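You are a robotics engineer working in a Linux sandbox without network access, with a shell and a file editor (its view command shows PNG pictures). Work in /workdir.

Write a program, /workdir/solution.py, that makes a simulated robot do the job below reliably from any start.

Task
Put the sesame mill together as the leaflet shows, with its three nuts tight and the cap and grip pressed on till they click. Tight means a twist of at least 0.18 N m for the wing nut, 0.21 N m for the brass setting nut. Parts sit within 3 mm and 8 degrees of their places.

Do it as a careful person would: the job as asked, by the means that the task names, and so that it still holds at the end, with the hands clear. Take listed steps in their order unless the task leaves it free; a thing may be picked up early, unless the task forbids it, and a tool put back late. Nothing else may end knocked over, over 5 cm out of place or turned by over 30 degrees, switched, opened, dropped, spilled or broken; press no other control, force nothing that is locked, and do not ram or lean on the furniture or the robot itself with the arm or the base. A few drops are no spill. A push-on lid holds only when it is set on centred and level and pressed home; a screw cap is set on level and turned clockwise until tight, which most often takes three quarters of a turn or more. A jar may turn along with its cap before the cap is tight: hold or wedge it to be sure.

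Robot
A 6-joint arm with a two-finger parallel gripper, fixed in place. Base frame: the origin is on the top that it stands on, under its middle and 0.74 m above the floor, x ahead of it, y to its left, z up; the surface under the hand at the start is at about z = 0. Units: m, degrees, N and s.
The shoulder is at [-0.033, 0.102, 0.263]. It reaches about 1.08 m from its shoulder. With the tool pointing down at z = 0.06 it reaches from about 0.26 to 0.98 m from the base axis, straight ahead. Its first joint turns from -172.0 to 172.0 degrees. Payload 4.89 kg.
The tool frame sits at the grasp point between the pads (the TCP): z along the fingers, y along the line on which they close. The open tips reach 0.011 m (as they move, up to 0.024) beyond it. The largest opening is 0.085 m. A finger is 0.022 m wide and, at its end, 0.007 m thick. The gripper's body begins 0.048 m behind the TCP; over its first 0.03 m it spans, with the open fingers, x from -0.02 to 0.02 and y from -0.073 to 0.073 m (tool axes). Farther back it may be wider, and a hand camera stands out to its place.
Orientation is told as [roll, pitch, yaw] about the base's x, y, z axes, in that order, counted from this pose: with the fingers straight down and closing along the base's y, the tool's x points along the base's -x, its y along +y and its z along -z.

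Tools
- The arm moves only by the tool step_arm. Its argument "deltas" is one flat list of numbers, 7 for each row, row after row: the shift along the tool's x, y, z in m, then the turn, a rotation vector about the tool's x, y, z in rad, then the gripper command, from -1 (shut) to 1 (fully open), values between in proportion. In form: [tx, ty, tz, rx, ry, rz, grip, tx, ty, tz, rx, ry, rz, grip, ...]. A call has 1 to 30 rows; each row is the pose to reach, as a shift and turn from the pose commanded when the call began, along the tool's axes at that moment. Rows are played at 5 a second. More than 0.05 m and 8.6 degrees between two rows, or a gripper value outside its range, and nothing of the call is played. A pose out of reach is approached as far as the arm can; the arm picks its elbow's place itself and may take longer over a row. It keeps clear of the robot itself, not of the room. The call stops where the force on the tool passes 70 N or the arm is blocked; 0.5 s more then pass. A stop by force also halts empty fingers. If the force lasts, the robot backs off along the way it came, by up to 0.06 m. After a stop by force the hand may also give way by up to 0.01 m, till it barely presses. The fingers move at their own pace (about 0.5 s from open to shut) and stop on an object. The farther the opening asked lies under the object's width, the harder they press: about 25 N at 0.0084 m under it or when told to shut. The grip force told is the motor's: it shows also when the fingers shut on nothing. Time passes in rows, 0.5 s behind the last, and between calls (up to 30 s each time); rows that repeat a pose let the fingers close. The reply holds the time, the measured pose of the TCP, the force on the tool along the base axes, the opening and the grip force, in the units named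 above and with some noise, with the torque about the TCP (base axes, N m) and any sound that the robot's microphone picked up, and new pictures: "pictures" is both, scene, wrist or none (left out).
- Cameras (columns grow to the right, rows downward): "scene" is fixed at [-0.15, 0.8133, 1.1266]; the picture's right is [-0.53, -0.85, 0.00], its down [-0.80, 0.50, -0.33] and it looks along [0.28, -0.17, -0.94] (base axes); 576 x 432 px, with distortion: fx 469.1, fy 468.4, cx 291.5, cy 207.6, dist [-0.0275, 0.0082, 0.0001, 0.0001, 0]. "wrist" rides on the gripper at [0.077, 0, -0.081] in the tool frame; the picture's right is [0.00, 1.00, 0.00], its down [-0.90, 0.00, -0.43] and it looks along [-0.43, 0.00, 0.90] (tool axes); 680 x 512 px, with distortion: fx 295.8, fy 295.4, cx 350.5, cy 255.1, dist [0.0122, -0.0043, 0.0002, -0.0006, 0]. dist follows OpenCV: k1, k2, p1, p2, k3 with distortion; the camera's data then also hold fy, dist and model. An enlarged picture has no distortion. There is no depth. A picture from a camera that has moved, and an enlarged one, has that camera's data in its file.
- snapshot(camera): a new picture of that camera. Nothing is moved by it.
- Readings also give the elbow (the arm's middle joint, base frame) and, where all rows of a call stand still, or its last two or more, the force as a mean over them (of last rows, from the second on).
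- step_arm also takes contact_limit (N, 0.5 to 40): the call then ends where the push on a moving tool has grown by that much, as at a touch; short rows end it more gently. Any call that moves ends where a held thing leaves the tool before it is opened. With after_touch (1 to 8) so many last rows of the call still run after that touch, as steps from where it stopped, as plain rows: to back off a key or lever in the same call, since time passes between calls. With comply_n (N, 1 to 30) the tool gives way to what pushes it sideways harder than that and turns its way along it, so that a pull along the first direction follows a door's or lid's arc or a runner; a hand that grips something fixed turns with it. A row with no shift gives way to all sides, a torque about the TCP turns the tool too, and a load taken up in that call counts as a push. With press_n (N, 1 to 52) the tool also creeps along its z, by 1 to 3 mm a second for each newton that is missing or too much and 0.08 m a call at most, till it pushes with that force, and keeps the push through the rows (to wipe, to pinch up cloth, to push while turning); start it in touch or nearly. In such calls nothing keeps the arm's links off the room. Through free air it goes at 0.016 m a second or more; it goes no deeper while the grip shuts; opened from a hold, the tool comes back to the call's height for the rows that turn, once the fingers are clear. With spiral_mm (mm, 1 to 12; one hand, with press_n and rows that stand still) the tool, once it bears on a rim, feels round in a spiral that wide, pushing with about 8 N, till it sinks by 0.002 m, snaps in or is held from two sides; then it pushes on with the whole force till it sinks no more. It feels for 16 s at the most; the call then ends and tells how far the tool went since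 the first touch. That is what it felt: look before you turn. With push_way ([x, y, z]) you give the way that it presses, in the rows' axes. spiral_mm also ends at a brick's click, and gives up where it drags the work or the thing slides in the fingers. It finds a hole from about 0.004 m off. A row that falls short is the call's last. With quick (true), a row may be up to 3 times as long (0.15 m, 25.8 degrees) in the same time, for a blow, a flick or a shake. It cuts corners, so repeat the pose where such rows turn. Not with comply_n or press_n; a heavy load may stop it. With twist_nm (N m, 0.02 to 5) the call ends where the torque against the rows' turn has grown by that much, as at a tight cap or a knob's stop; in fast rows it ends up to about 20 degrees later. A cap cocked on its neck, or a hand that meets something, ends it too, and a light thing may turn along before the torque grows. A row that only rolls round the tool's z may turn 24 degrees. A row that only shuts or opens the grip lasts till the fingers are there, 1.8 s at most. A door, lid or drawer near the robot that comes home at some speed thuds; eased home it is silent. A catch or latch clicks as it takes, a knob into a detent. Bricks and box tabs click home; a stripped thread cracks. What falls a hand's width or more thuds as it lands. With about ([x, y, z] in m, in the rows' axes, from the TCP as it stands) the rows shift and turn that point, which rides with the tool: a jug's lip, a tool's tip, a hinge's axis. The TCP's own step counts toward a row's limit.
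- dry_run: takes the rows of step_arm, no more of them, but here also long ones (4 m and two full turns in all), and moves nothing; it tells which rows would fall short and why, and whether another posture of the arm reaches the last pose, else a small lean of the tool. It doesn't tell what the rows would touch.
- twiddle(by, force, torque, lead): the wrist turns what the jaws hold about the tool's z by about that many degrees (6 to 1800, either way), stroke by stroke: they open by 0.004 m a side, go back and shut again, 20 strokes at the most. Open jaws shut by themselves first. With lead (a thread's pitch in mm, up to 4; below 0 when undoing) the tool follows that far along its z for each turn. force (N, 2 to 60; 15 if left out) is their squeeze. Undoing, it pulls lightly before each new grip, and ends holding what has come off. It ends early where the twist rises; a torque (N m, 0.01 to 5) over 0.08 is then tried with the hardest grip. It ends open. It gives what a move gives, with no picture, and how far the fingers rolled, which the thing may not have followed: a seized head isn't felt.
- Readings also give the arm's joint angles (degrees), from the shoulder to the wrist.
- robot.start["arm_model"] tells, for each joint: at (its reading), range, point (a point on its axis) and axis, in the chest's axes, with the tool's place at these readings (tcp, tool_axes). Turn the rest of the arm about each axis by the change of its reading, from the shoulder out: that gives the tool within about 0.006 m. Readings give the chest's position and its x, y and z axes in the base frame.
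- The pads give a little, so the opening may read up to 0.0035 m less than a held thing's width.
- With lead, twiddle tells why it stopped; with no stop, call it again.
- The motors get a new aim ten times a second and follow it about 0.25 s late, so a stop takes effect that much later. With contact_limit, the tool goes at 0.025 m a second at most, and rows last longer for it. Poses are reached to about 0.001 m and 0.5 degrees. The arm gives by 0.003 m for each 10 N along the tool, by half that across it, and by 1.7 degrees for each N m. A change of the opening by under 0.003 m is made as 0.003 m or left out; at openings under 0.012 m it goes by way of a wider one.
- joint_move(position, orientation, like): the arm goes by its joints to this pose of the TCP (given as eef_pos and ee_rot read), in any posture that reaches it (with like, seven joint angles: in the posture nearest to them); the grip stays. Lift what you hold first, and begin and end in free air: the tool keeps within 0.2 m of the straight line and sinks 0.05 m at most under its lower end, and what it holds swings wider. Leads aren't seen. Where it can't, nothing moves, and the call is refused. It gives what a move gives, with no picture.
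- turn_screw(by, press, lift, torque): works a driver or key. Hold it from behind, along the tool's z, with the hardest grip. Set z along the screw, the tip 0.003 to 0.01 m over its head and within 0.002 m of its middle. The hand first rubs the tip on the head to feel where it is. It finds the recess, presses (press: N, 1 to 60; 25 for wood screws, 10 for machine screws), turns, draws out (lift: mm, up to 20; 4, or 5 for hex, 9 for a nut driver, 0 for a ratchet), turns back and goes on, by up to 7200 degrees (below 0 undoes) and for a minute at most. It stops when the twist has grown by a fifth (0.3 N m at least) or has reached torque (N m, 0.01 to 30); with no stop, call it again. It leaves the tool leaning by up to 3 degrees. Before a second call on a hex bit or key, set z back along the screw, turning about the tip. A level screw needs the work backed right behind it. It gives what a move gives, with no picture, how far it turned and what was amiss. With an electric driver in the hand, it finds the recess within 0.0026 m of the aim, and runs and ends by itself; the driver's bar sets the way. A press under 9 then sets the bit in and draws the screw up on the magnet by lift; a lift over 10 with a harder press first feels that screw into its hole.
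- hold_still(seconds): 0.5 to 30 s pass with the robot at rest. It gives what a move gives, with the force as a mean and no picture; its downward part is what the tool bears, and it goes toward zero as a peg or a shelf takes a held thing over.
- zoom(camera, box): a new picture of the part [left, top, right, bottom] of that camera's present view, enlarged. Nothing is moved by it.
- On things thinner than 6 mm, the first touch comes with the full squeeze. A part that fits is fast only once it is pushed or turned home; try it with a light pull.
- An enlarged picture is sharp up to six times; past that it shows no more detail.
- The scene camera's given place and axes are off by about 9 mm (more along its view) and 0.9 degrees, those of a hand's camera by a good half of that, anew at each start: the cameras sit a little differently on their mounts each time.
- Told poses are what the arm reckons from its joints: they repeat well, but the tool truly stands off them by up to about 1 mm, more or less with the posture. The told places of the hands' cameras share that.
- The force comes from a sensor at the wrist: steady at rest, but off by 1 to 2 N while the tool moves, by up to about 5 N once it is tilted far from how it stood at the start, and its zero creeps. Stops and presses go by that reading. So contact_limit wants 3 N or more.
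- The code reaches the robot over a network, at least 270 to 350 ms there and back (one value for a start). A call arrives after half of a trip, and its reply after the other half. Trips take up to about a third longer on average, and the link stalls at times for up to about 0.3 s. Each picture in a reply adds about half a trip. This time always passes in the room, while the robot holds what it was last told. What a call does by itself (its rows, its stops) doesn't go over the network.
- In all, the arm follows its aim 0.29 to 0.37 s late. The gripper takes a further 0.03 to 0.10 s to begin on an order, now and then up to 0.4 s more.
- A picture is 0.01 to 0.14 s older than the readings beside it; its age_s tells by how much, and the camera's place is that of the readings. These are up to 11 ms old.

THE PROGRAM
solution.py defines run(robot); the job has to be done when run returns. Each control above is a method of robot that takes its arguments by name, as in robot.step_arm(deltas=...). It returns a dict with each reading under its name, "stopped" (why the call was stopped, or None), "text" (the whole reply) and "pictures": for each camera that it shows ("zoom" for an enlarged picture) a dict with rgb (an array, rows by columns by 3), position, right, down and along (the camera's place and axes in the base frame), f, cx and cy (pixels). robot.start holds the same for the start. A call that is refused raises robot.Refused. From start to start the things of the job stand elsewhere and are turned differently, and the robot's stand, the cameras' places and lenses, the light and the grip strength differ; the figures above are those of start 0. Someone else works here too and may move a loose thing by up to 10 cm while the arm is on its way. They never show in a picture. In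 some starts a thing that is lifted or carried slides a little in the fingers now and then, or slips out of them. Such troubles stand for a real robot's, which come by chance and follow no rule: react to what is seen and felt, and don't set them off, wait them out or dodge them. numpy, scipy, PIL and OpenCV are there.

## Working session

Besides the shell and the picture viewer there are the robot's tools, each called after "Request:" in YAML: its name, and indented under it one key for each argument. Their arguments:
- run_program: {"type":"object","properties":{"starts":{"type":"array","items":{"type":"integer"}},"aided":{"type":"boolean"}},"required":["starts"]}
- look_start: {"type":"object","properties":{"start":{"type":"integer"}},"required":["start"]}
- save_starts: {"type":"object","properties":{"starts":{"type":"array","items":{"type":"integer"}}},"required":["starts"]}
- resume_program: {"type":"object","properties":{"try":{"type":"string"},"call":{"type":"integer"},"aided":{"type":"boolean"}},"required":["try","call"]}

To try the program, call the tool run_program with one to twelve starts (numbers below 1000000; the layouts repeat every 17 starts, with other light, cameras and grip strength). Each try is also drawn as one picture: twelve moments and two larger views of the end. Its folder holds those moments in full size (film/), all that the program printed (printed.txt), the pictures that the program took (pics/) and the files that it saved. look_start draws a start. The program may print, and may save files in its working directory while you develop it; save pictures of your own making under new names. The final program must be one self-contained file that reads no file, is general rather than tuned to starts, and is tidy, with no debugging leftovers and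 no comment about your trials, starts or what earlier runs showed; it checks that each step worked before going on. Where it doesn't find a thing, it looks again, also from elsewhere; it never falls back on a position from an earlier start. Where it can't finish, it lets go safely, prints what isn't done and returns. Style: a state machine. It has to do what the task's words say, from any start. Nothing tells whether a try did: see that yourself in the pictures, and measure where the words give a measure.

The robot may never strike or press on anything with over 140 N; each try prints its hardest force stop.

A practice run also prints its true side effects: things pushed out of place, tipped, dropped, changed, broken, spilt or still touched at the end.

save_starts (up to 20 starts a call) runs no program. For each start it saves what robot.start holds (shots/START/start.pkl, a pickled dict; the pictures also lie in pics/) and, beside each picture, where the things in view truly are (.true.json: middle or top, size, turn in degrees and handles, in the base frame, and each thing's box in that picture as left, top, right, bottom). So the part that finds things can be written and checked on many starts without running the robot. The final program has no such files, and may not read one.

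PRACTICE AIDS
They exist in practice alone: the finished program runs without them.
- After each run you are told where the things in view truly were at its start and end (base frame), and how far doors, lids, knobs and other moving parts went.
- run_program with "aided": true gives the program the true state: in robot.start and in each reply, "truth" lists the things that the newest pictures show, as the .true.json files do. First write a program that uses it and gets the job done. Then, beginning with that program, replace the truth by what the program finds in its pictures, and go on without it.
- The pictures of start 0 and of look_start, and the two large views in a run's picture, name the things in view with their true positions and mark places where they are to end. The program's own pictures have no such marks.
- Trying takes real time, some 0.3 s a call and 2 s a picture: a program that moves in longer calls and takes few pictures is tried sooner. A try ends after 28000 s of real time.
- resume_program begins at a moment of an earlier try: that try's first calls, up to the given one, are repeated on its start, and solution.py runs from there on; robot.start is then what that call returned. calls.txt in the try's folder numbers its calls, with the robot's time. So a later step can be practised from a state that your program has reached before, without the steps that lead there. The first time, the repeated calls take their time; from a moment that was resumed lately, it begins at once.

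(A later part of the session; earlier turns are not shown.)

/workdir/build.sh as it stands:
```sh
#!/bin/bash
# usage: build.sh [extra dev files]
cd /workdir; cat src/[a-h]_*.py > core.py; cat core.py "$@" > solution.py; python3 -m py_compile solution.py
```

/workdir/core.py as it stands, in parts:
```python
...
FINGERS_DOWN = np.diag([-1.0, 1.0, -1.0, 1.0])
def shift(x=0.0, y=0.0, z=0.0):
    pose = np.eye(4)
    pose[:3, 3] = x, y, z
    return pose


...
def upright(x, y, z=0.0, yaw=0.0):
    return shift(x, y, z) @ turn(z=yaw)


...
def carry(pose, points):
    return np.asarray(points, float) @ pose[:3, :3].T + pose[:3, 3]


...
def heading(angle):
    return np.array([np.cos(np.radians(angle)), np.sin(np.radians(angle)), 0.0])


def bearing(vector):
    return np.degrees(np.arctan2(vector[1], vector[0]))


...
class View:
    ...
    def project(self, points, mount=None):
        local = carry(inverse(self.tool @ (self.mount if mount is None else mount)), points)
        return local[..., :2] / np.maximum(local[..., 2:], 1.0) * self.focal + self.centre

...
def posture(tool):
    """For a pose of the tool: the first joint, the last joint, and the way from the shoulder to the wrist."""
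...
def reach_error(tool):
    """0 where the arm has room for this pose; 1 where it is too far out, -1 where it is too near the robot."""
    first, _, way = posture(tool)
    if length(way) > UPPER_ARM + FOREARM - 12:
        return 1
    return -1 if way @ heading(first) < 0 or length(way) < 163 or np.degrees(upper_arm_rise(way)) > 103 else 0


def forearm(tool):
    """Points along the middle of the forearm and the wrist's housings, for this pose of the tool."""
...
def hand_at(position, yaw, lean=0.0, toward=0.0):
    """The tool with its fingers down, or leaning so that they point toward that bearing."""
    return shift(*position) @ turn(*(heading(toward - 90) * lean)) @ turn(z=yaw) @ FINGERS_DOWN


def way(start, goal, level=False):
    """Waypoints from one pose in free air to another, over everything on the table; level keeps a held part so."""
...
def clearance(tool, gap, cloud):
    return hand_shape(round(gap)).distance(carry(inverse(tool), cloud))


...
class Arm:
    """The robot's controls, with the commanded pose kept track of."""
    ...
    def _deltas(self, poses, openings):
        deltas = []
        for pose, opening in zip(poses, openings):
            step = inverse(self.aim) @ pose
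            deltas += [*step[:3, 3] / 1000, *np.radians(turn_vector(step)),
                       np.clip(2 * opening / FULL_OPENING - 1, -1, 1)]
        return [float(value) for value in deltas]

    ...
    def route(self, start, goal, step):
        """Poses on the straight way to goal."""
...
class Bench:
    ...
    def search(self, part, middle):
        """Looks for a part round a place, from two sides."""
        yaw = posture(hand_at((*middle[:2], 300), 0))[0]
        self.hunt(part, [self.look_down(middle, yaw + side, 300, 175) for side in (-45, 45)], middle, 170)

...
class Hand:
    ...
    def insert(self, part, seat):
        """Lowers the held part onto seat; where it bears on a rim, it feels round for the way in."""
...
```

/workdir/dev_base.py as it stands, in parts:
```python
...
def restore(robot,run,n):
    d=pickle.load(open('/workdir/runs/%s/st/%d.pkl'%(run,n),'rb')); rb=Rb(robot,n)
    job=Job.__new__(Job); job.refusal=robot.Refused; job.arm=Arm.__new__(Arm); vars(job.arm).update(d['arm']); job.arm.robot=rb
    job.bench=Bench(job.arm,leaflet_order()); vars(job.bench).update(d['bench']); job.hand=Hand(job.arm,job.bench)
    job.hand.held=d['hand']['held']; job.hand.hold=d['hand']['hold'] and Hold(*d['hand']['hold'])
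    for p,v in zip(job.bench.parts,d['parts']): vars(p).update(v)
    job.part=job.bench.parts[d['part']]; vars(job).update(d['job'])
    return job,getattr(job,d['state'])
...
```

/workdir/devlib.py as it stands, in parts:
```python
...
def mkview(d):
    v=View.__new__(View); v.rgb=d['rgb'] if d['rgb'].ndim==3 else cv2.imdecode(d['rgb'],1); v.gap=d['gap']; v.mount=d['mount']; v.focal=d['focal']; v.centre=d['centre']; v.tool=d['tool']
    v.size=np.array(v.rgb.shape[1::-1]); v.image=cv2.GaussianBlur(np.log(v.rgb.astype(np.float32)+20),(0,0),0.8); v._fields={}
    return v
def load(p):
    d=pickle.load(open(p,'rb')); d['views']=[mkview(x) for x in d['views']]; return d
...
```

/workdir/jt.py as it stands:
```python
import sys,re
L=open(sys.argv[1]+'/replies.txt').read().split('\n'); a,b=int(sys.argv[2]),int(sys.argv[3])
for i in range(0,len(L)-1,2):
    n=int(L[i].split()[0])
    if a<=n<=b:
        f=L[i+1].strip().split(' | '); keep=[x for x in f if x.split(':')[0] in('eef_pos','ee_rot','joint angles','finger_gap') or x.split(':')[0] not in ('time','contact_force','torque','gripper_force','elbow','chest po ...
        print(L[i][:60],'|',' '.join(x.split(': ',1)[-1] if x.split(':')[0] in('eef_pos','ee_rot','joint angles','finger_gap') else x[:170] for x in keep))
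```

```bash
cd /workdir && cat > tmp/q.py <<'E'
import sys; sys.path.insert(0,'/workdir')
from core import *
np.set_printoptions(suppress=True,precision=1,linewidth=200)
def P(p,e):
    t=shift(*np.multiply(p,1000)); t[:3,:3]=Rotation.from_euler('xyz',e,degrees=True).as_matrix(); return t@FINGERS_DOWN
s=P([0.1859, 0.7903, 0.12],[64.1, 31.8, -123.9])
def j5(t):
    f=posture(t)[0]; return np.degrees(np.arccos(t[:3,2]@heading(f+90)))
print(posture(s),j5(s),s[:3,2])
g=hand_at((200,760,300),posture(hand_at((200,760,300),0))[0]-45)
w=way(s,g)
a=Arm.__new__(Arm); st=s
for goal in w:
    for p in a.route(st,goal,45): print(p[:3,3],p[:3,2].round(2)*10,np.round(posture(p)[:2]),round(j5(p)),posture(p)[2],reach_error(p))
    st=goal; print()
E
python3 tmp/q.py; sed -n 1,24p runs/027_start1/log.txt | cut -c1-200 | tail -9
```

```text
(np.float64(86.82228965515347), np.float64(-107.07032500936089), array([ 43.1, 776.5,   4.5])) 152.98648314311555 [ 0.9 -0.3 -0.4]
[185.9 790.3 120. ] [ 8.8 -3.1 -3.7] [  87. -107.] 153 [ 43.1 776.5   4.5] 0

[182.7 770.5 152.5] [ 8.8 -3.1 -3.7] [  87. -107.] 153 [ 40.2 757.2  37.3] 0
[179.6 750.7 185. ] [ 8.8 -3.1 -3.7] [  87. -107.] 153 [ 37.3 737.9  70.1] 0
[176.4 730.9 217.5] [ 8.8 -3.1 -3.7] [  87. -106.] 153 [ 34.4 718.7 102.9] 0
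[173.3 711.  250. ] [ 8.8 -3.1 -3.7] [  87. -106.] 153 [ 31.5 699.5 135.8] 0

[173.9 710.9 251.9] [ 8.6 -3.  -4.1] [  87. -102.] 151 [ 35.5 693.3 142.3] 0
[174.6 710.8 253.8] [ 8.4 -3.  -4.5] [ 87. -98.] 149 [ 39.9 687.6 148.9] 0
[175.3 710.7 255.8] [ 8.2 -2.9 -4.9] [ 86. -94.] 147 [ 44.6 682.3 155.7] 0
[175.9 710.6 257.7] [ 8.  -2.8 -5.3] [ 86. -89.] 145 [ 49.7 677.3 162.6] 0
[176.6 710.5 259.6] [ 7.7 -2.7 -5.7] [ 85. -84.] 142 [ 55.1 672.4 169.6] 0
[177.2 710.4 261.5] [ 7.5 -2.7 -6.1] [ 85. -79.] 140 [ 60.9 667.6 176.6] 0
[177.9 710.2 263.5] [ 7.2 -2.6 -6.4] [ 84. -73.] 138 [ 66.9 662.9 183.7] 0
[178.6 710.1 265.4] [ 6.9 -2.5 -6.8] [ 84. -68.] 136 [ 73.3 658.3 190.7] 0
[179.2 710.  267.3] [ 6.6 -2.3 -7.1] [ 83. -62.] 133 [ 79.9 653.6 197.6] 0
[179.9 709.9 269.2] [ 6.3 -2.2 -7.4] [ 82. -56.] 131 [ 86.8 648.9 204.4] 0
[180.5 709.8 271.2] [ 6.  -2.1 -7.7] [ 82. -50.] 128 [ 94.  644.1 211.1] 0
[181.2 709.7 273.1] [ 5.6 -2.  -8. ] [ 81. -44.] 126 [101.4 639.3 217.6] 0
[181.9 709.6 275. ] [ 5.3 -1.9 -8.3] [ 80. -38.] 124 [108.9 634.4 223.8] 0
[182.5 709.4 276.9] [ 4.9 -1.7 -8.5] [ 79. -32.] 121 [116.7 629.5 229.9] 0
[183.2 709.3 278.8] [ 4.5 -1.6 -8.8] [ 79. -26.] 119 [124.7 624.5 235.7] 0
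[183.8 709.2 280.8] [ 4.2 -1.5 -9. ] [ 78. -19.] 116 [132.8 619.4 241.2] 0
[184.5 709.1 282.7] [ 3.8 -1.3 -9.2] [ 77. -13.] 113 [141.1 614.3 246.5] 0
[185.2 709.  284.6] [ 3.4 -1.2 -9.3] [76. -7.] 111 [149.5 609.1 251.4] 0
[185.8 708.9 286.5] [ 3.  -1.1 -9.5] [75. -1.] 108 [158.  603.8 256. ] 0
[186.5 708.8 288.5] [ 2.6 -0.9 -9.6] [74.  6.] 106 [166.6 598.6 260.3] 0
[187.1 708.7 290.4] [ 2.1 -0.8 -9.7] [74. 12.] 103 [175.3 593.3 264.3] 0
[187.8 708.5 292.3] [ 1.7 -0.6 -9.8] [73. 19.] 100 [184.  587.9 268. ] 0
[188.5 708.4 294.2] [ 1.3 -0.5 -9.9] [72. 25.] 98 [192.8 582.6 271.3] 0
[189.1 708.3 296.2] [  0.9  -0.3 -10. ] [71. 31.] 95 [201.5 577.2 274.2] 0
[189.8 708.2 298.1] [  0.4  -0.2 -10. ] [70. 38.] 93 [210.3 571.9 276.8] 0
[190.4 708.1 300. ] [  0.  -0. -10.] [69. 44.] 90 [219.1 566.6 279. ] 0

[195.2 734.  300. ] [  0.   0. -10.] [69. 45.] 90 [224.8 593.2 279. ] 0
[200. 760. 300.] [  0.   0. -10.] [70. 45.] 90 [230.5 619.7 279. ] 0

[200. 760. 300.] [  0.   0. -10.] [70. 45.] 90 [230.5 619.7 279. ] 0

36 CASE hopper
36 STATE stand_up hopper t=65
37   SHIFT hopper from t0 w3 c0.0 pick0,-45 put55,50 tilt106 fall8
49 STATE find hopper t=112
50     > step_arm stops so far: 1, the hardest at 262 N
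50     > step_arm stopped in row 3: the force on the tool passed its limit at 262 N (the readings are from after the stop); the commanded pose is now the measured one
50   SETBACK the arm was stopped on its way: stopped in row 3: the force on the tool passed its limit at 262 N (the readings are from after the stop); the commanded pose is now the measured one
50 STATE recover hopper t=115
51     > hold_still stops so far: 1, the hardest at 262 N
```

```bash
cd /workdir && for s in 11 12 10 6 3; do python3 jt.py runs/027_start$s 47 50 | sed 's/joints allow.*of: \[[^]]*\]//' | cut -c1-260; echo; done; grep -A1 "^50 " runs/027_start11/replies.txt | cut -c1-900; ls runs/027_start11/film; cat runs/027_start11/calls.txt | sed -n 47,52p | cut -c1-600
```

```text
47 step_arm {'deltas': 2} | [0.2493, 0.8014, 0.0874] [64.2, 31.9, -123.9] 0.0159 [82.7, 76.1, 0.0, 35.0, 83.1, 155.3, -114.9] 
48 step_arm {'deltas': 3} | [0.2469, 0.8185, 0.1019] [64.2, 31.9, -123.9] 0.0159 [83.0, 79.4, 0.0, 25.7, 76.5, 155.1, -114.3] 
49 step_arm {'deltas': 1} | [0.246, 0.8135, 0.1197] [64.2, 31.9, -123.9] 0.0159 [83.0, 76.6, 0.0, 28.9, 76.9, 155.1, -114.3] 
50 step_arm {'deltas': 19} | [0.3229, 0.8006, 0.0459] [79.9, 42.9, -110.9] 0.0067 [79.0, 83.0, 0.0, 38.3, 98.5, 172.1, -113.9]  the forearm leant on something, up to 152 N hardest press of base, trunk or arm so far: 135 N stops so far: 1, the hardest at 473 N 

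47 step_arm {'deltas': 2} | [0.2185, 0.7721, 0.0873] [64.4, 32.0, -123.7] 0.016 [84.5, 70.9, 0.0, 45.3, 84.5, 154.5, -110.9] 
48 step_arm {'deltas': 3} | [0.216, 0.7892, 0.1021] [64.4, 32.0, -123.8] 0.016 [84.8, 73.0, 0.0, 38.5, 79.3, 154.3, -110.4] 
49 step_arm {'deltas': 1} | [0.2157, 0.7892, 0.1197] [64.4, 32.0, -123.7] 0.016 [84.8, 71.6, 0.0, 38.7, 78.1, 154.3, -110.5] 
50 step_arm {'deltas': 18} | [0.2391, 0.7363, 0.0243] [48.4, 52.7, -129.9] 0.0564 [83.0, 68.9, 0.0, 71.9, 146.1, 156.2, -125.5]  the forearm leant on something, up to 54 N stops so far: 1, the hardest at 242 N stopped in row 1: the force on the tool passed its

47 step_arm {'deltas': 2} | [0.1889, 0.8032, 0.0874] [64.3, 31.8, -123.8] 0.0158 [86.7, 78.1, 0.0, 29.1, 72.1, 153.2, -107.2] 
48 step_arm {'deltas': 3} | [0.1861, 0.8202, 0.102] [64.2, 31.8, -123.8] 0.0158 [86.9, 82.9, 0.0, 16.8, 64.3, 153.0, -106.8] 
49 step_arm {'deltas': 1} | [0.184, 0.8054, 0.1198] [64.3, 31.8, -123.8] 0.0158 [87.0, 76.5, 0.0, 27.6, 68.4, 153.0, -106.6] 
50 step_arm {'deltas': 19} | [0.2175, 0.7848, 0.0886] [79.5, 59.4, -108.0] 0.0324 [86.3, 73.7, 0.0, 47.4, 76.7, 172.6, -75.6]  stops so far: 1, the hardest at 467 N stopped in row 4: the force on the tool passed its limit at 467 N (the readings are from after 

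47 step_arm {'deltas': 2} | [0.0098, 0.6616, 0.0876] [64.3, 31.9, -138.9] 0.0161 [97.2, 69.7, 0.0, 42.4, 52.8, 133.8, -77.7] 
48 step_arm {'deltas': 3} | [0.0121, 0.6789, 0.1021] [64.3, 31.8, -138.9] 0.0161 [96.9, 71.9, 0.0, 35.7, 48.3, 134.0, -78.0] 
49 step_arm {'deltas': 1} | [0.0118, 0.679, 0.1203] [64.3, 31.8, -138.9] 0.0161 [97.0, 70.6, 0.0, 35.4, 46.9, 134.0, -78.0] 
50 step_arm {'deltas': 16} | [0.0305, 0.6625, 0.276] [-18.6, 27.1, 109.1] 0.0853 [90.2, 37.7, 0.0, 64.8, 82.6, 116.2, -18.8] 

47 step_arm {'deltas': 3} | [0.0707, 0.3936, 0.1023] [64.3, 31.8, 146.1] 0.0161 [69.2, 43.5, 0.0, 93.5, 68.7, 91.0, -55.9] 
48 step_arm {'deltas': 1} | [0.0707, 0.3932, 0.1198] [64.2, 31.8, 146.1] 0.0161 [69.2, 41.7, 0.0, 93.4, 66.8, 91.1, -55.9] 
49 step_arm {'deltas': 26} | [0.0287, 0.4096, 0.2997] [-0.1, 0.0, 24.0] 0.0849 [75.3, -10.6, 0.0, 121.4, 110.8, 90.1, 51.4] 
50 zoom {'camera': 'wrist', 'box': [84, 34, 497, 344]} | 1.66 times; it has an f, cx and cy of its own

50 step_arm {'deltas': 19}
   time: 116.4 | eef_pos: [0.3229, 0.8006, 0.0459] | ee_rot: [79.9, 42.9, -110.9] | contact_force: [56.8, -5.7, -54.1] | torque: [2.17, -1.6, 2.25] | finger_gap: 0.0067 | gripper_force: 0.1 | joint angles: [79.0, 83.0, 0.0, 38.3, 98.5, 172.1, -113.9] | elbow: [0.1339, 0.4152, 0.3151] | joints allow a turn about the tool's z of: [130.0, -80.0] | the forearm leant on something, up to 152 N | chest position: [0.0001, -0.001, 0.263] | chest axes: [[1.0, -0.0001, 0.0004], [0.0001, 1.0, 0.005], [-0.0004, -0.005, 1.0]] | hardest press of base, trunk or arm so far: 135 N | stops so far: 1, the hardest at 473 N | stopped in row 1: the force on the tool passed its limit at 473 N (the readings are from after the stop); the commanded pose is now the measured one
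00_0s.png
01_27s.png
02_84s.png
03_109s.png
04_138s.png
05_171s.png
06_236s.png
07_290s.png
08_358s.png
09_441s.png
10_616s.png
11_697s.png
47 111.0 s step_arm
48 112.6 s step_arm
49 113.8 s step_arm
50 116.4 s step_arm
51 118.3 s hold_still
52 122.2 s step_arm
```

```bash
cd /workdir && cat > dev_x.py <<'E'

def run(robot):
    job,state=restore(robot,'027_start11',49); arm=job.arm; rb=arm.robot
    cv2.imwrite('a_scene.png',robot.snapshot(camera='scene')['pictures']['scene']['rgb'][...,::-1])
    cv2.imwrite('a_wrist.png',robot.snapshot(camera='wrist')['pictures']['wrist']['rgb'][...,::-1])
    class Done(Exception): pass
    def play(poses,openings=None,**o):
        d=arm._deltas(poses,[arm.opening]*len(poses))
        print(np.round(np.reshape(d,(-1,7)),3)[:7]); print(robot.dry_run(deltas=d)['text'])
        for p in poses[:6]:
            Arm.play(arm,[p],**o); print(np.round(p[:3,3]),arm.reply['eef_pos'],arm.reply['joint angles'],arm.stopped,arm.gap)
            if arm.stopped: break
        raise Done
    arm.play=play
    try: state()
    except Done: pass
E
./build.sh dev_base.py dev_x.py
```

```text
(no output)
```

Request:
resume_program:
  try: "027_start11"
  call: 49
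  aided: true

```text
start 11: the program ran to its end; ended at 117 s after 4 calls; force stops 1, the hardest at 396 N; side effects: none; picture: runs/028_start11/film.png
truly, at the start (base frame, m): meal drawer middle [0.26, 0.453, 0.017], turned -94.0 degrees; short brass bush middle [0.174, 0.787, 0.007], turned -81.0 degrees; lower grinding disc middle [0.064, 0.907, 0.006], turned -117.0 degrees; mill runner middle [0.061, 0.798, 0.033], turned -111.0 degrees; mill housing middle [0.188, 0.922, 0.022], turned -97.0 degrees; white spacer middle [0.207, 0.308, 0.006], turned -80.0 degrees; white spacer middle [0.405, 0.277, 0.006], turned -64.0 degrees; steel hopper middle [0.28, 0.736, 0.016], turned -123.0 degrees; mill crank middle [0.358, 0.44, 0.012], turned -96.0 degrees; blue collar middle [0.016, 0.372, 0.004], turned -105.0 degrees; wing nut middle [0.255, 0.337, 0.01], turned -120.0 degrees; wing nut middle [0.297, 0.375, 0.01], turned -100.0 degrees; crank grip middle [0.184, 0.387, 0.018], turned -105.0 degrees; brass setting nut middle [0.175, 0.524, 0.007], turned -107.0 degrees; axle cap middle [0.102, 0.384, 0.008], turned -60.0 degrees
truly, at the end (base frame, m): meal drawer middle [0.26, 0.453, 0.017], turned -94.0 degrees; lower grinding disc middle [0.064, 0.907, 0.006], turned -117.0 degrees; mill runner middle [0.065, 0.788, 0.033], turned -111.0 degrees; mill housing middle [0.188, 0.922, 0.022], turned -97.0 degrees; white spacer middle [0.405, 0.277, 0.006], turned -64.0 degrees; steel hopper middle [0.33, 0.734, 0.016], turned 27.0 degrees; mill crank middle [0.358, 0.44, 0.012], turned -96.0 degrees; blue collar middle [0.016, 0.372, 0.004], turned -105.0 degrees; crank grip middle [0.184, 0.387, 0.018], turned -105.0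 degrees; brass setting nut middle [0.175, 0.524, 0.007], turned -107.0 degrees; axle cap middle [0.102, 0.384, 0.008], turned -60.0 degrees; mill leaflet middle [0.527, 0.713, 0.133], turned -93.0 degrees
[[ 0.    0.    0.    0.    0.    0.    1.  ]
 [-0.01  0.04 -0.01  0.    0.    0.    1.  ]
 [-0.01  0.08 -0.02  0.    0.    0.    1.  ]
 [-0.02  0.13 -0.03  0.    0.    0.    1.  ]
 [-0.02  0.17 -0.04 -0.   -0.   -0.    1.  ]
 [-0.02  0.17 -0.04  0.04 -0.03  0.13  1.  ]
 [-0.02  0.17 -0.03  0.07 -0.06  0.26  1.  ]]
every row is in reach
[246. 814. 120.] [0.3117, 0.7772, 0.0481] [78.9, 75.6, 0.0, 50.4, 113.7, 162.8, -137.5] stopped in row 1: the force on the tool passed its limit at 396 N (the readings are from after the stop); the commanded pose is now the measured one 59.6
```

```bash
cd /workdir && ls runs/028_start11 runs/028_start11/film; python3 - <<'E'
import cv2,numpy as np
a=cv2.imread('runs/028_start11/a_scene.png'); b=cv2.imread('runs/028_start11/a_wrist.png')
a=cv2.resize(a,(683,512)); cv2.imwrite('tmp/a.png',np.hstack([a,b]))
E
cat runs/028_start11/replies.txt | cut -c1-900
```

```text
runs/028_start11:
a_scene.png
a_wrist.png
calls.txt
film
film.png
log.txt
pics
printed.txt
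replies.txt
solution.py

runs/028_start11/film:
00_0s.png
01_12s.png
02_27s.png
03_35s.png
04_43s.png
05_55s.png
06_61s.png
07_90s.png
08_96s.png
09_102s.png
10_114s.png
11_117s.png
50 step_arm {'deltas': 1}
   time: 117.1 | eef_pos: [0.3117, 0.7772, 0.0481] | ee_rot: [70.9, 28.3, -114.2] | contact_force: [34.6, 0.6, -1.6] | mean force: [5.72, -3.45, -9.52] | torque: [-0.43, 1.9, 0.48] | finger_gap: 0.0596 | gripper_force: 0.1 | joint angles: [78.9, 75.6, 0.0, 50.4, 113.7, 162.8, -137.5] | elbow: [0.1321, 0.4049, 0.3688] | joints allow a turn about the tool's z of: [160.0, -40.0] | the wrist leant on something, up to 142 N | chest position: [-0.0002, -0.0004, 0.2631] | chest axes: [[1.0, 0.0, 0.0003], [0.0, 1.0, 0.0008], [-0.0003, -0.0008, 1.0]] | hardest press of base, trunk or arm so far: 121 N | stops so far: 1, the hardest at 396 N | stopped in row 1: the force on the tool passed its limit at 396 N (the readings are from after the stop); the commanded pose is now the measured one
```

View /workdir/tmp/a.png

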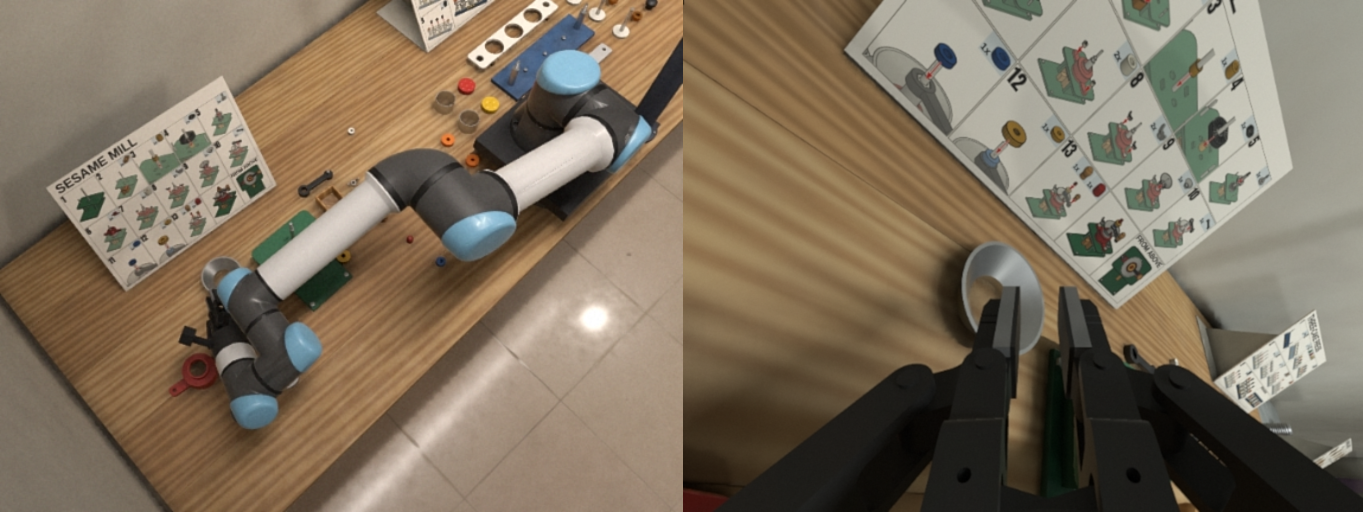

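```bash
cd /workdir && cat > tmp/q.py <<'E'
import sys,glob,re,json; sys.path.insert(0,'/workdir')
from core import *
np.set_printoptions(suppress=True,precision=1,linewidth=200)
def P(p,e):
    t=shift(*np.multiply(p,1000)); t[:3,:3]=Rotation.from_euler('xyz',e,degrees=True).as_matrix(); return t@FINGERS_DOWN
def sc(t,g): return clearance(t,g,forearm(t)[:14])
def rows(run):
    L=open(run+'/replies.txt').read().split('\n')
    for i in range(0,len(L)-1,2):
        m=re.search(r'eef_pos: (\[.*?\]) \| ee_rot: (\[.*?\]).*finger_gap: ([-\d.]+).*joint angles: (\[.*?\])',L[i+1])
        if m: yield int(L[i].split()[0]),P(json.loads(m[1]),json.loads(m[2])),float(m[3])*1000,json.loads(m[4]),'passed its limit' in L[i+1] or 'blocked' in L[i+1]
for run in sorted(glob.glob('runs/027_*')):
    R=list(rows(run)); k=next((i for i,r in enumerate(R) if r[4]),None)
    good=R[:k-1] if k else R
    w=min(good,key=lambda r:sc(r[1],r[2]))
    print(run,'min ok',w[0],round(sc(w[1],w[2])),round(sc(w[1],85)),np.array(w[3]),round(w[2]))
    if k: r=R[k-1]; print('     before stop',r[0],round(sc(r[1],r[2])),round(sc(r[1],85)),np.array(r[3]))
a=[]
for run in sorted(glob.glob('runs/025_*')):
    R=list(rows(run)); w=min(R,key=lambda r:sc(r[1],85)); print(run,w[0],round(sc(w[1],85)),np.array(w[3]), 'j5',min(r[3][5] for r in R),max(r[3][5] for r in R))
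E
python3 tmp/q.py
```

```text
runs/027_start0 min ok 64 35 35 [ 84.6  52.1   0.   50.9  70.8 139.5 -34.7] 3
     before stop 69 54 47 [  87.2   76.5    0.    27.5   68.1  153.1 -106.3]
runs/027_start1 min ok 44 28 28 [ 84.8  48.6   0.   59.3  81.6 143.5 -47.5] 3
     before stop 49 55 47 [  86.8   72.5    0.    35.8   73.2  153.  -107.1]
runs/027_start10 min ok 44 36 36 [ 79.   51.1   0.   52.7  72.1 139.5 -36.9] 3
     before stop 49 55 47 [  87.    76.5    0.    27.6   68.4  153.  -106.6]
runs/027_start11 min ok 44 33 33 [ 80.9  49.6   0.   56.3  77.8 141.2 -39.5] 3
     before stop 49 54 46 [  83.    76.6    0.    28.9   76.9  155.1 -114.3]
runs/027_start12 min ok 44 34 34 [ 83.1  51.1   0.   53.2  73.7 140.3 -36.7] 3
     before stop 49 54 46 [  84.8   71.6    0.    38.7   78.1  154.3 -110.5]
runs/027_start13 min ok 196 20 20 [ 97.6  75.3   0.   28.9  57.4 150.2 -39.2] 67
runs/027_start2 min ok 1017 14 14 [ 77.8  39.    0.  109.4 108.  153.6 -46.3] 63
runs/027_start3 min ok 401 20 20 [ 95.4  72.7   0.   49.   84.6 148.4 -48.3] 26
runs/027_start4 min ok 131 47 47 [ 98.2  79.    0.   38.3  95.7 158.3 -67.1] 67
     before stop 690 110 110 [ 44.8  24.1   0.  135.3 159.3  89.9  44.8]
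runs/027_start6 min ok 44 55 55 [ 83.7  53.1   0.   46.5  56.2 130.7 -18.9] 3
     before stop 71 61 61 [ 82.7  57.    0.  129.5 254.2 101.2 129.3]
runs/027_start7 min ok 44 26 26 [ 83.6  48.    0.   60.7  83.7 143.9 -49.1] 3
     before stop 49 54 46 [  85.1   76.4    0.    28.4   72.3  154.1 -110.1]
runs/027_start8 min ok 44 37 37 [ 36.3  53.    0.   48.5  68.  138.2 -34.4] 3
     before stop 49 54 46 [  40.6   69.4    0.    42.9   79.3  154.  -109.5]
runs/025_start0 411 58 [ 80.9  40.3   0.   98.1 134.5 136.6   4.1] j5 64.0 136.6
runs/025_start1 366 61 [ 80.2  40.4   0.   96.  130.8 135.1   7.8] j5 64.3 135.1
runs/025_start11 374 61 [ 79.7  62.    0.   66.7 124.2 134.7   6.6] j5 64.1 134.8
runs/025_start12 358 59 [ 82.7  56.9   0.   82.8 146.9 134.5 -10.3] j5 64.2 135.0
runs/025_start13 369 61 [ 78.9  70.2   0.   49.  115.6 134.8   5.4] j5 66.3 134.9
runs/025_start14 353 60 [ 82.9  59.3   0.   76.9 143.1 134.6  -9.7] j5 66.1 135.0
runs/025_start3 431 60 [ 80.2  40.4   0.   96.3 131.4 135.3   7.5] j5 66.5 135.3
runs/025_start4 387 60 [ 80.2  40.1   0.   96.9 132.9 135.1   6.6] j5 64.6 135.1
runs/025_start5 77 79 [ 66.9  64.4   0.   46.8 106.9  64.4  79.9] j5 64.4 114.8
runs/025_start6 17 80 [ 80.   22.3   0.  100.8 127.8 114.5  79.3] j5 64.8 114.6
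runs/025_start7 371 61 [ 80.2  40.2   0.   96.4 131.4 134.8   7.5] j5 64.0 134.8
runs/025_start9 512 61 [ 80.3  40.2   0.   96.2 131.3 134.8   7.3] j5 68.7 134.8
```

```bash
cd /workdir && python3 jt.py runs/027_start6 66 75 | sed 's/joints allow.*of: \[[^]]*\]//' | cut -c1-300; grep -n "SHIFT\|STATE\|RESULT" runs/027_start6/log.txt | head -20 | cut -c1-150; for s in 2 3 4 13 6 7; do echo == $s; grep "passed its\|blocked\|leant" runs/027_start$s/log.txt | cut -c1-130 | head -8; done
```

```text
66 dry_run {'deltas': 9} | would fall short: row 6, 7, 8, 9 (row 6: joint 6 at its end (1 is at the shoulder); short by 0.009 m and 98.0 degrees; another posture of the arm reaches the last pose)
67 dry_run {'deltas': 9} | would fall short: row 6, 7, 8, 9 (row 6: joint 6 at its end (1 is at the shoulder); short by 0.008 m and 86.0 degrees; another posture of the arm reaches the last pose)
68 dry_run {'deltas': 9} | would fall short: row 6, 7, 8, 9 (row 6: joint 6 at its end (1 is at the shoulder); short by 0.006 m and 72.0 degrees; another posture of the arm reaches the last pose)
69 dry_run {'deltas': 10} | would fall short: row 6, 7, 8, 9, 10 (row 6: joint 6 at its end (1 is at the shoulder); short by 0.009 m and 108.0 degrees; another posture of the arm reaches the last po
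70 dry_run {'deltas': 7} | every row is in reach
71 step_arm {'deltas': 25} | [0.0462, 0.5763, 0.1073] [64.0, 31.9, -33.8] 0.0031 [82.7, 57.0, 0.0, 129.5, 254.2, 101.2, 129.3] 
72 step_arm {'deltas': 7, 'contact_limit': 5} | [0.0431, 0.58, 0.1044] [65.1, 32.0, -33.2] 0.0031 [83.3, 58.2, 0.0, 128.3, 255.1, 101.8, 129.2]  the forearm leant on something, up to 74 N hardest press of base, trunk or arm so far: 72 N stops so far: 1 stopped in row 7: the arm was blocked (forearm 
73 step_arm {'deltas': 2} | [0.0431, 0.5801, 0.1043] [65.1, 32.0, -33.2] 0.0161 [83.3, 58.2, 0.0, 128.3, 255.1, 101.8, 129.2]  hardest press of base, trunk or arm so far: 72 N stops so far: 1
74 step_arm {'deltas': 3} | [0.0263, 0.577, 0.1188] [65.1, 32.0, -33.2] 0.0161 [86.0, 55.7, 0.0, 129.1, 253.2, 104.3, 130.2]  hardest press of base, trunk or arm so far: 72 N stops so far: 1
75 step_arm {'deltas': 1} | [0.0263, 0.5772, 0.1198] [65.1, 32.0, -33.2] 0.0161 [86.0, 55.5, 0.0, 129.2, 253.1, 104.3, 130.2]  hardest press of base, trunk or arm so far: 72 N stops so far: 1
17:36 STATE stand_up hopper t=64
18:37   SHIFT hopper from t0 w3 c0.0 pick0,-45 put55,50 tilt106 fall8
19:49 STATE find hopper t=111
23:60 STATE stand_up hopper t=141
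24:61   SHIFT hopper from t0 w3 c0.0 pick0,-45 put55,50 tilt106 fall1
35:75 STATE find hopper t=171
49:85 STATE take hopper t=198
61:92 RESULT hopper from t0 steps 1
62:92 STATE recover hopper t=218
77:100 STATE find hopper t=235
92:110 STATE stand_up lower disc t=263
93:111   SHIFT lower disc from t0 w56 c4.8 pick-30,-0 put70,-0 tilt100 fall6
116:123 STATE find lower disc t=298
132:134 STATE stand_up lower disc t=328
133:143   SHIFT lower disc from t90 w56 c2.1 pick50,0 put-35,0 tilt175 fall8
152:153 STATE find lower disc t=361
166:163 STATE take lower disc t=390
167:163 STATE stand_up lower disc t=390
168:164   SHIFT lower disc from t180 w56 c4.8 pick-30,-0 put70,-0 tilt80 fall-0
189:178 STATE find lower disc t=424
== 2
69     > step_arm the forearm leant on something, up to 20 N
== 3
== 4
692     > step_arm stopped in row 27: the force on the tool passed its limit at 77 N (the readings are from after the stop); the c
692   SETBACK the arm was stopped on its way: stopped in row 27: the force on the tool passed its limit at 77 N (the readings are 
696     > step_arm stopped in row 16: the force on the tool passed its limit at 70 N (the readings are from after the stop); the c
696   SETBACK the arm was stopped on its way: stopped in row 16: the force on the tool passed its limit at 70 N (the readings are 
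700     > step_arm stopped in row 16: the force on the tool passed its limit at 70 N (the readings are from after the stop); the c
700   SETBACK the arm was stopped on its way: stopped in row 16: the force on the tool passed its limit at 70 N (the readings are 
704     > step_arm stopped in row 16: the force on the tool passed its limit at 70 N (the readings are from after the stop); the c
704   SETBACK the arm was stopped on its way: stopped in row 16: the force on the tool passed its limit at 70 N (the readings are 
== 13
== 6
72     > step_arm the forearm leant on something, up to 74 N
72     > step_arm stopped in row 7: the arm was blocked (forearm on something outside); the commanded pose is now the measured one
== 7
50     > step_arm stopped in row 1: the force on the tool passed its limit at 410 N (the readings are from after the stop); the co
50   SETBACK the arm was stopped on its way: stopped in row 1: the force on the tool passed its limit at 410 N (the readings are f
52     > step_arm the forearm leant on something, up to 23 N
52     > step_arm stopped in row 1: the force on the tool passed its limit at 127 N (the readings are from after the stop); the co
53     > step_arm the forearm leant on something, up to 141 N
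53     > step_arm stopped in row 1: the arm was blocked (forearm on something outside); the commanded pose is now the measured one
54     > step_arm stopped in row 1: the force on the tool passed its limit at 114 N (the readings are from after the stop); the co
55     > step_arm the forearm leant on something, up to 335 N
```

```bash
cd /workdir && for s in 6 3 2; do echo == $s; awk '/CASE lower disc/,/RESULT lower disc/' runs/027_start$s/log.txt | grep -v "would fall\|stops so far\|hardest press" | grep "SHIFT\|STATE\|examine\|SETBACK\|RESULT\|stopped" | cut -c1-190 | tail -32; done
```

```text
== 6
188 STATE take lower disc t=454
188 STATE stand_up lower disc t=454
191   SHIFT lower disc from t92 w56 c3.0 pick60,0 put-20,-0 tilt12 fall0
203 STATE find lower disc t=486
213   examine lower disc [0.39 0.52] 0.91 | est [ 51.1 438.3   7.2] true [ 52 439   6] t0 y-123.0 z[0.0, 0.012]
213 STATE take lower disc t=516
213 STATE stand_up lower disc t=516
216   SHIFT lower disc from t179 w56 c4.8 pick-30,-0 put70,-0 tilt80 fall-0
227 STATE find lower disc t=553
238   examine lower disc [0.19 0.28] 0.69 | est [ 55.2 439.1  29.6] true [ 55 440  28] t90 y-89.0 z[-0.009, 0.064]
238 STATE take lower disc t=585
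238 STATE stand_up lower disc t=585
239   SHIFT lower disc from t91 w56 c2.4 pick-20,-0 put65,0 tilt6 fall1
251 STATE find lower disc t=618
262   examine lower disc [0.36 0.5 ] 0.89 | est [ 52.1 438.4   7.2] true [ 52 439   6] t0 y124.0 z[0.0, 0.012]
262 STATE take lower disc t=653
262 STATE stand_up lower disc t=653
263   SHIFT lower disc from t179 w50 c4.8 pick-30,0 put70,-0 tilt79 fall-0
284 STATE find lower disc t=691
294   examine lower disc [0.2  0.42] 0.85 | est [ 48.  399.6  29.2] true [ 48 400  27] t90 y-145.0 z[-0.005, 0.06]
294 STATE take lower disc t=721
294 STATE stand_up lower disc t=721
295   SHIFT lower disc from t90 w49 c3.0 pick60,0 put-20,0 tilt10 fall1
307 STATE find lower disc t=756
317   examine lower disc [0.32 0.49] 0.88 | est [ 49.3 438.3   7.4] true [ 50 439   6] t0 y-75.0 z[0.0, 0.012]
317 STATE take lower disc t=786
317 STATE stand_up lower disc t=786
318   SHIFT lower disc from t179 w56 c4.8 pick-30,-0 put70,0 tilt79 fall0
332 STATE find lower disc t=821
342   examine lower disc [0.21 0.36] 0.78 | est [ 56.3 438.4  29.6] true [ 57 439  28] t90 y76.0 z[-0.009, 0.064]
342 STATE take lower disc t=851
342 RESULT lower disc from t180 steps None
== 3
136 STATE find lower disc t=324
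146   examine lower disc [0.44 0.49] 0.79 | est [ 54.6 379.2   5.9] true [ 54 379   6] t0 y41.0 z[0.0, 0.012]
146 STATE take lower disc t=354
146 STATE stand_up lower disc t=354
147   SHIFT lower disc from t180 w56 c4.8 pick-30,-0 put70,-0 tilt80 fall-0
161 STATE find lower disc t=391
171   examine lower disc [0.21 0.26] 0.56 | est [ 55.2 376.7  26. ] true [ 55 376  28] t90 y-121.0 z[-0.009, 0.064]
171 STATE take lower disc t=424
171 STATE stand_up lower disc t=424
172   SHIFT lower disc from t90 w50 c3.0 pick60,-0 put-20,-0 tilt10 fall0
176   SETBACK the lower disc is not between the pads
176 STATE recover lower disc t=441
180 STATE find lower disc t=448
190   examine lower disc [0.22 0.27] 0.58 | est [ 55.3 377.4  26. ] true [ 55 377  28] t90 y-121.0 z[-0.009, 0.064]
190 STATE take lower disc t=478
190 STATE stand_up lower disc t=478
191   SHIFT lower disc from t90 w50 c3.0 pick60,-0 put-20,0 tilt10 fall0
194   SETBACK the lower disc is not between the pads
194 STATE recover lower disc t=493
198 STATE find lower disc t=501
208   examine lower disc [0.23 0.27] 0.6 | est [ 55.8 378.2  26. ] true [ 55 378  28] t90 y-122.0 z[-0.009, 0.064]
208 STATE take lower disc t=532
208 STATE stand_up lower disc t=532
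209   SHIFT lower disc from t90 w50 c3.0 pick60,-0 put-20,0 tilt10 fall0
212   SETBACK the lower disc is not between the pads
212 STATE recover lower disc t=547
216 STATE find lower disc t=555
226   examine lower disc [0.21 0.26] 0.52 | est [ 56.4 379.2  26. ] true [ 56 378  28] t90 y-122.0 z[-0.009, 0.064]
250   examine lower disc [0.06 0.1 ] 0.39 | est [268.7 523.3  76.4] true [ 56 378  28] t90 y-122.0 z[-0.009, 0.064]
252   SETBACK the arm was stopped on its way: out of reach
252 STATE recover lower disc t=692
256 RESULT lower disc from t180 steps None
== 2
252 STATE recover lower disc t=644
256 STATE find lower disc t=653
278   SETBACK it is not to be seen
278 STATE recover lower disc t=709
282 STATE find lower disc t=744
292   examine lower disc [0.18 0.26] 0.64 | est [ 55.3 588.1  28.2] true [ 55 588  28] t90 y-119.0 z[-0.009, 0.064]
292 STATE take lower disc t=769
292 STATE stand_up lower disc t=769
297   SHIFT lower disc from t91 w56 c3.8 pick50,-0 put-41,-0 tilt0 fall3
308 STATE find lower disc t=801
318   examine lower disc [0.52 0.51] 0.88 | est [ 51.6 590.3   5.9] true [ 52 590   6] t0 y-124.0 z[0.0, 0.012]
318 STATE take lower disc t=828
318 STATE stand_up lower disc t=828
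319   SHIFT lower disc from t180 w56 c4.8 pick-30,-0 put70,-0 tilt80 fall-0
356   SETBACK there is no free place to set it down
356 STATE recover lower disc t=845
390   SETBACK there is no free place to set it down
390 STATE recover lower disc t=862
424   SETBACK there is no free place to set it down
424 STATE recover lower disc t=880
458   SETBACK there is no free place to set it down
458 STATE recover lower disc t=897
492   SETBACK there is no free place to set it down
492 STATE recover lower disc t=915
526   SETBACK there is no free place to set it down
526 STATE recover lower disc t=932
560   SETBACK there is no free place to set it down
560 STATE recover lower disc t=949
594   SETBACK there is no free place to set it down
594 STATE recover lower disc t=967
628   SETBACK there is no free place to set it down
628 RESULT lower disc from t180 steps None
```

```bash
cd /workdir && ls runs/027_start6/d*disc*.jpg | head -20; grep -h "true" runs/*/log.txt | grep -o "examine [a-z ]*\|true.* t1[0-9][0-9]" | grep -B1 "t1" | head -20; python3 - <<'E'
import pickle,cv2,numpy as np,glob
fs=sorted(glob.glob('runs/027_start6/d*examine_disc.pkl'))
ims=[]
for f in fs[:8]:
    d=pickle.load(open(f,'rb')); im=cv2.imdecode(d['view']['rgb'],1)[...,::-1]
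    im=cv2.resize(im,(400,300)); t=[x for x in d['truth'] if 'disc' in x['name']][0]
    cv2.putText(im,f[-22:-17]+' est t%.0f true t%s'%(np.degrees(np.arccos(d['after'][2,2])),t['tilt']),(5,20),0,.6,(0,0,255),2); ims.append(im)
while len(ims)%4: ims.append(ims[0]*0)
cv2.imwrite('tmp/a.png',np.vstack([np.hstack(ims[i:i+4]) for i in range(0,len(ims),4)]))
E
```

```text
runs/027_start6/d134_examine_disc.jpg
runs/027_start6/d163_examine_disc.jpg
runs/027_start6/d188_examine_disc.jpg
runs/027_start6/d213_examine_disc.jpg
runs/027_start6/d238_examine_disc.jpg
runs/027_start6/d262_examine_disc.jpg
runs/027_start6/d294_examine_disc.jpg
runs/027_start6/d317_examine_disc.jpg
runs/027_start6/d342_examine_disc.jpg
runs/027_start6/d356_examine_disc.jpg
true [ 79 220   6] t0 y-56.0 z[0.0, 0.012] [367 287   6] t180
true [161 476   6] t180
--
examine brass bush 
true [260 770   7] t180
--
examine axle cap 
true [ 58 372   8] t180
--
examine lower disc 
true [ 48 619   6] t180
--
examine axle cap 
true [155 343   9] t139
--
examine lower disc 
true [289 801   6] t180
--
examine lower disc 
true [ 51 439   6] t180
```

View /workdir/tmp/a.png

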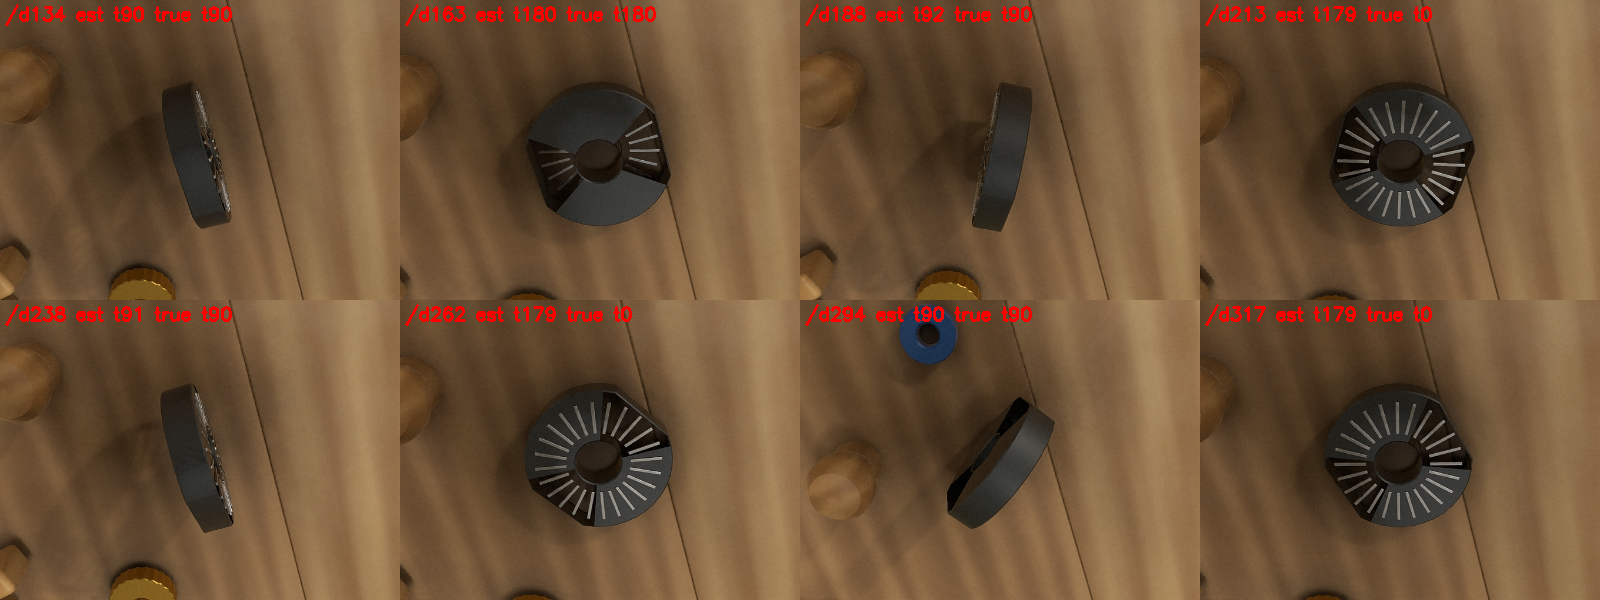

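```bash
cd /workdir && cat devlib.py | head -40; cat > tmp/q.py <<'E'
import sys,glob,pickle; sys.path.insert(0,'/workdir')
from core import *
from devlib import *
ims=[]
for f in ['runs/027_start6/d213_examine_disc.pkl','runs/027_start6/d262_examine_disc.pkl']+sorted(glob.glob('runs/025_start[37]/d*confirm_disc.pkl'))[:2]:
    d=pickle.load(open(f,'rb')); v=mkview(d['view']); t=[x for x in d['truth'] if 'disc' in x['name']][0]
    p=d['after']; mid=carry(p,(0,0,5.9)); yaw=bearing(p[:3,0]); pose=upright(mid[0],mid[1],0,yaw)
    ang=np.arange(0,360,0.25); rad=np.arange(8,30,0.1)
    pts=np.stack([np.outer(rad,np.cos(np.radians(ang))),np.outer(rad,np.sin(np.radians(ang))),np.full((len(rad),len(ang)),12.2)],-1)
    px=v.project(carry(pose,pts)).astype(np.float32); im=cv2.remap(v.rgb,px[...,0],px[...,1],cv2.INTER_CUBIC)
    prof=im[90:130].mean((0,2)); from scipy.signal import find_peaks
    pk=find_peaks(prof,prominence=25)[0]; print(ang[pk],yaw,t['yaw']); ims.append(im)
cv2.imwrite('tmp/a.png',np.vstack(ims)[...,::-1])
E
python3 tmp/q.py
```

```text
import pickle, numpy as np, cv2
from core import *
import core
np.set_printoptions(suppress=True,precision=2,linewidth=160)
def mkview(d):
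    v=View.__new__(View); v.rgb=d['rgb'] if d['rgb'].ndim==3 else cv2.imdecode(d['rgb'],1); v.gap=d['gap']; v.mount=d['mount']; v.focal=d['focal']; v.centre=d['centre']; v.tool=d['tool']
    v.size=np.array(v.rgb.shape[1::-1]); v.image=cv2.GaussianBlur(np.log(v.rgb.astype(np.float32)+20),(0,0),0.8); v._fields={}
    return v
def load(p):
    d=pickle.load(open(p,'rb')); d['views']=[mkview(x) for x in d['views']]; return d
def draw(view,items,solids=(),s=1):
    im=cv2.resize(view.rgb[...,::-1],None,fx=s,fy=s,interpolation=cv2.INTER_CUBIC).copy()
    for sh,po in items:
        p,n=view.edges(sh,po,solids)
        for q in view.project(carry(po,p)):
            cv2.circle(im,(int(round((q[0]+.5)*s-.5)),int(round((q[1]+.5)*s-.5))),1,(255,0,255),-1)
    return im
KIND={'meal drawer':'drawer','short brass bush':'bush','lower grinding disc':'disc','mill runner':'runner','mill housing':'housing','white spacer':'spacer','wing nut':'wing nut','steel hopper':'hopper','mill crank':'crank','blue collar':'collar','brass setting nut':'nut','axle cap':'cap','crank grip':'grip'}
def true_pose(t):
    k=KIND[t['name']]; c=np.array(t['centre'])*1000; p=upright(c[0],c[1],0,t['yaw'])
    if k=='drawer': p=p@turn(z=90)@shift(x=12)
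    if k=='crank': p=p@shift(x=-34.3)
    return k,p
def crop(view,c,r,items=(),solids=(),size=300):
    q=view.project(c); h=r*view.scale(c); s=size/(2*h)
    A=np.array([[s,0,size/2-s*q[0]],[0,s,size/2-s*q[1]]])
    im=cv2.warpAffine(view.rgb[...,::-1].copy(),A,(size,size),flags=cv2.INTER_CUBIC)
    for sh,po in items:
        p,n=view.edges(sh,po,solids)
        for u in view.project(carry(po,p)):
            u=A@(*u,1); cv2.circle(im,(int(round(u[0])),int(round(u[1]))),1,(255,0,255),-1)
    return im
class FA:
    aim=hand_at((250,400,300),0)
    def can_go(s,*a): return True
def job_at(run,n):
    d=pickle.load(open('/workdir/runs/%s/st/%d.pkl'%(run,n),'rb'))
    j=Job.__new__(Job); j.arm=FA(); j.bench=Bench(j.arm,leaflet_order()); vars(j.bench).update(d['bench']); j.hand=Hand(j.arm,j.bench)
    for p,v in zip(j.bench.parts,d['parts']): vars(p).update(v)
    j.part=j.bench.parts[d['part']]; return j
[ 15.5   30.    44.5   52.    59.25  74.    88.75 103.5  118.75 134.   149.5  163.   178.5  196.5  209.75 225.5  240.75 255.75 271.   288.25 303.25 315.5
 330.25 346.75] 56.95778896621335 -123.0
[ 14.25  29.    43.75  51.75  59.    74.25  87.75 103.   118.5  134.25 150.   165.25 180.5  195.75 211.   228.   243.   257.75 272.25 286.5  301.   315.5
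 330.25 344.75] 124.54786279350341 124.0
[ 14.    28.75  45.25  60.25  75.5   90.5  105.5  120.75 135.75 150.75 165.75 180.75 194.5  211.   224.75 239.75 254.75 269.75 284.5  299.5  314.25 329.25
 345.75] 50.25190689037895 -130.0
[  1.    12.25  14.    27.25  31.    42.    45.75  53.25  60.5   75.25  90.5  105.5  120.5  126.   135.5  147.   149.   152.5  165.5  179.   182.75 194.
 197.75 209.   211.   224.   226.   233.75 239.25 241.25 252.5  254.25 271.25 286.25 299.25 316.25 331.   344.25 346.   357.25] 86.401191786166 -94.0
```

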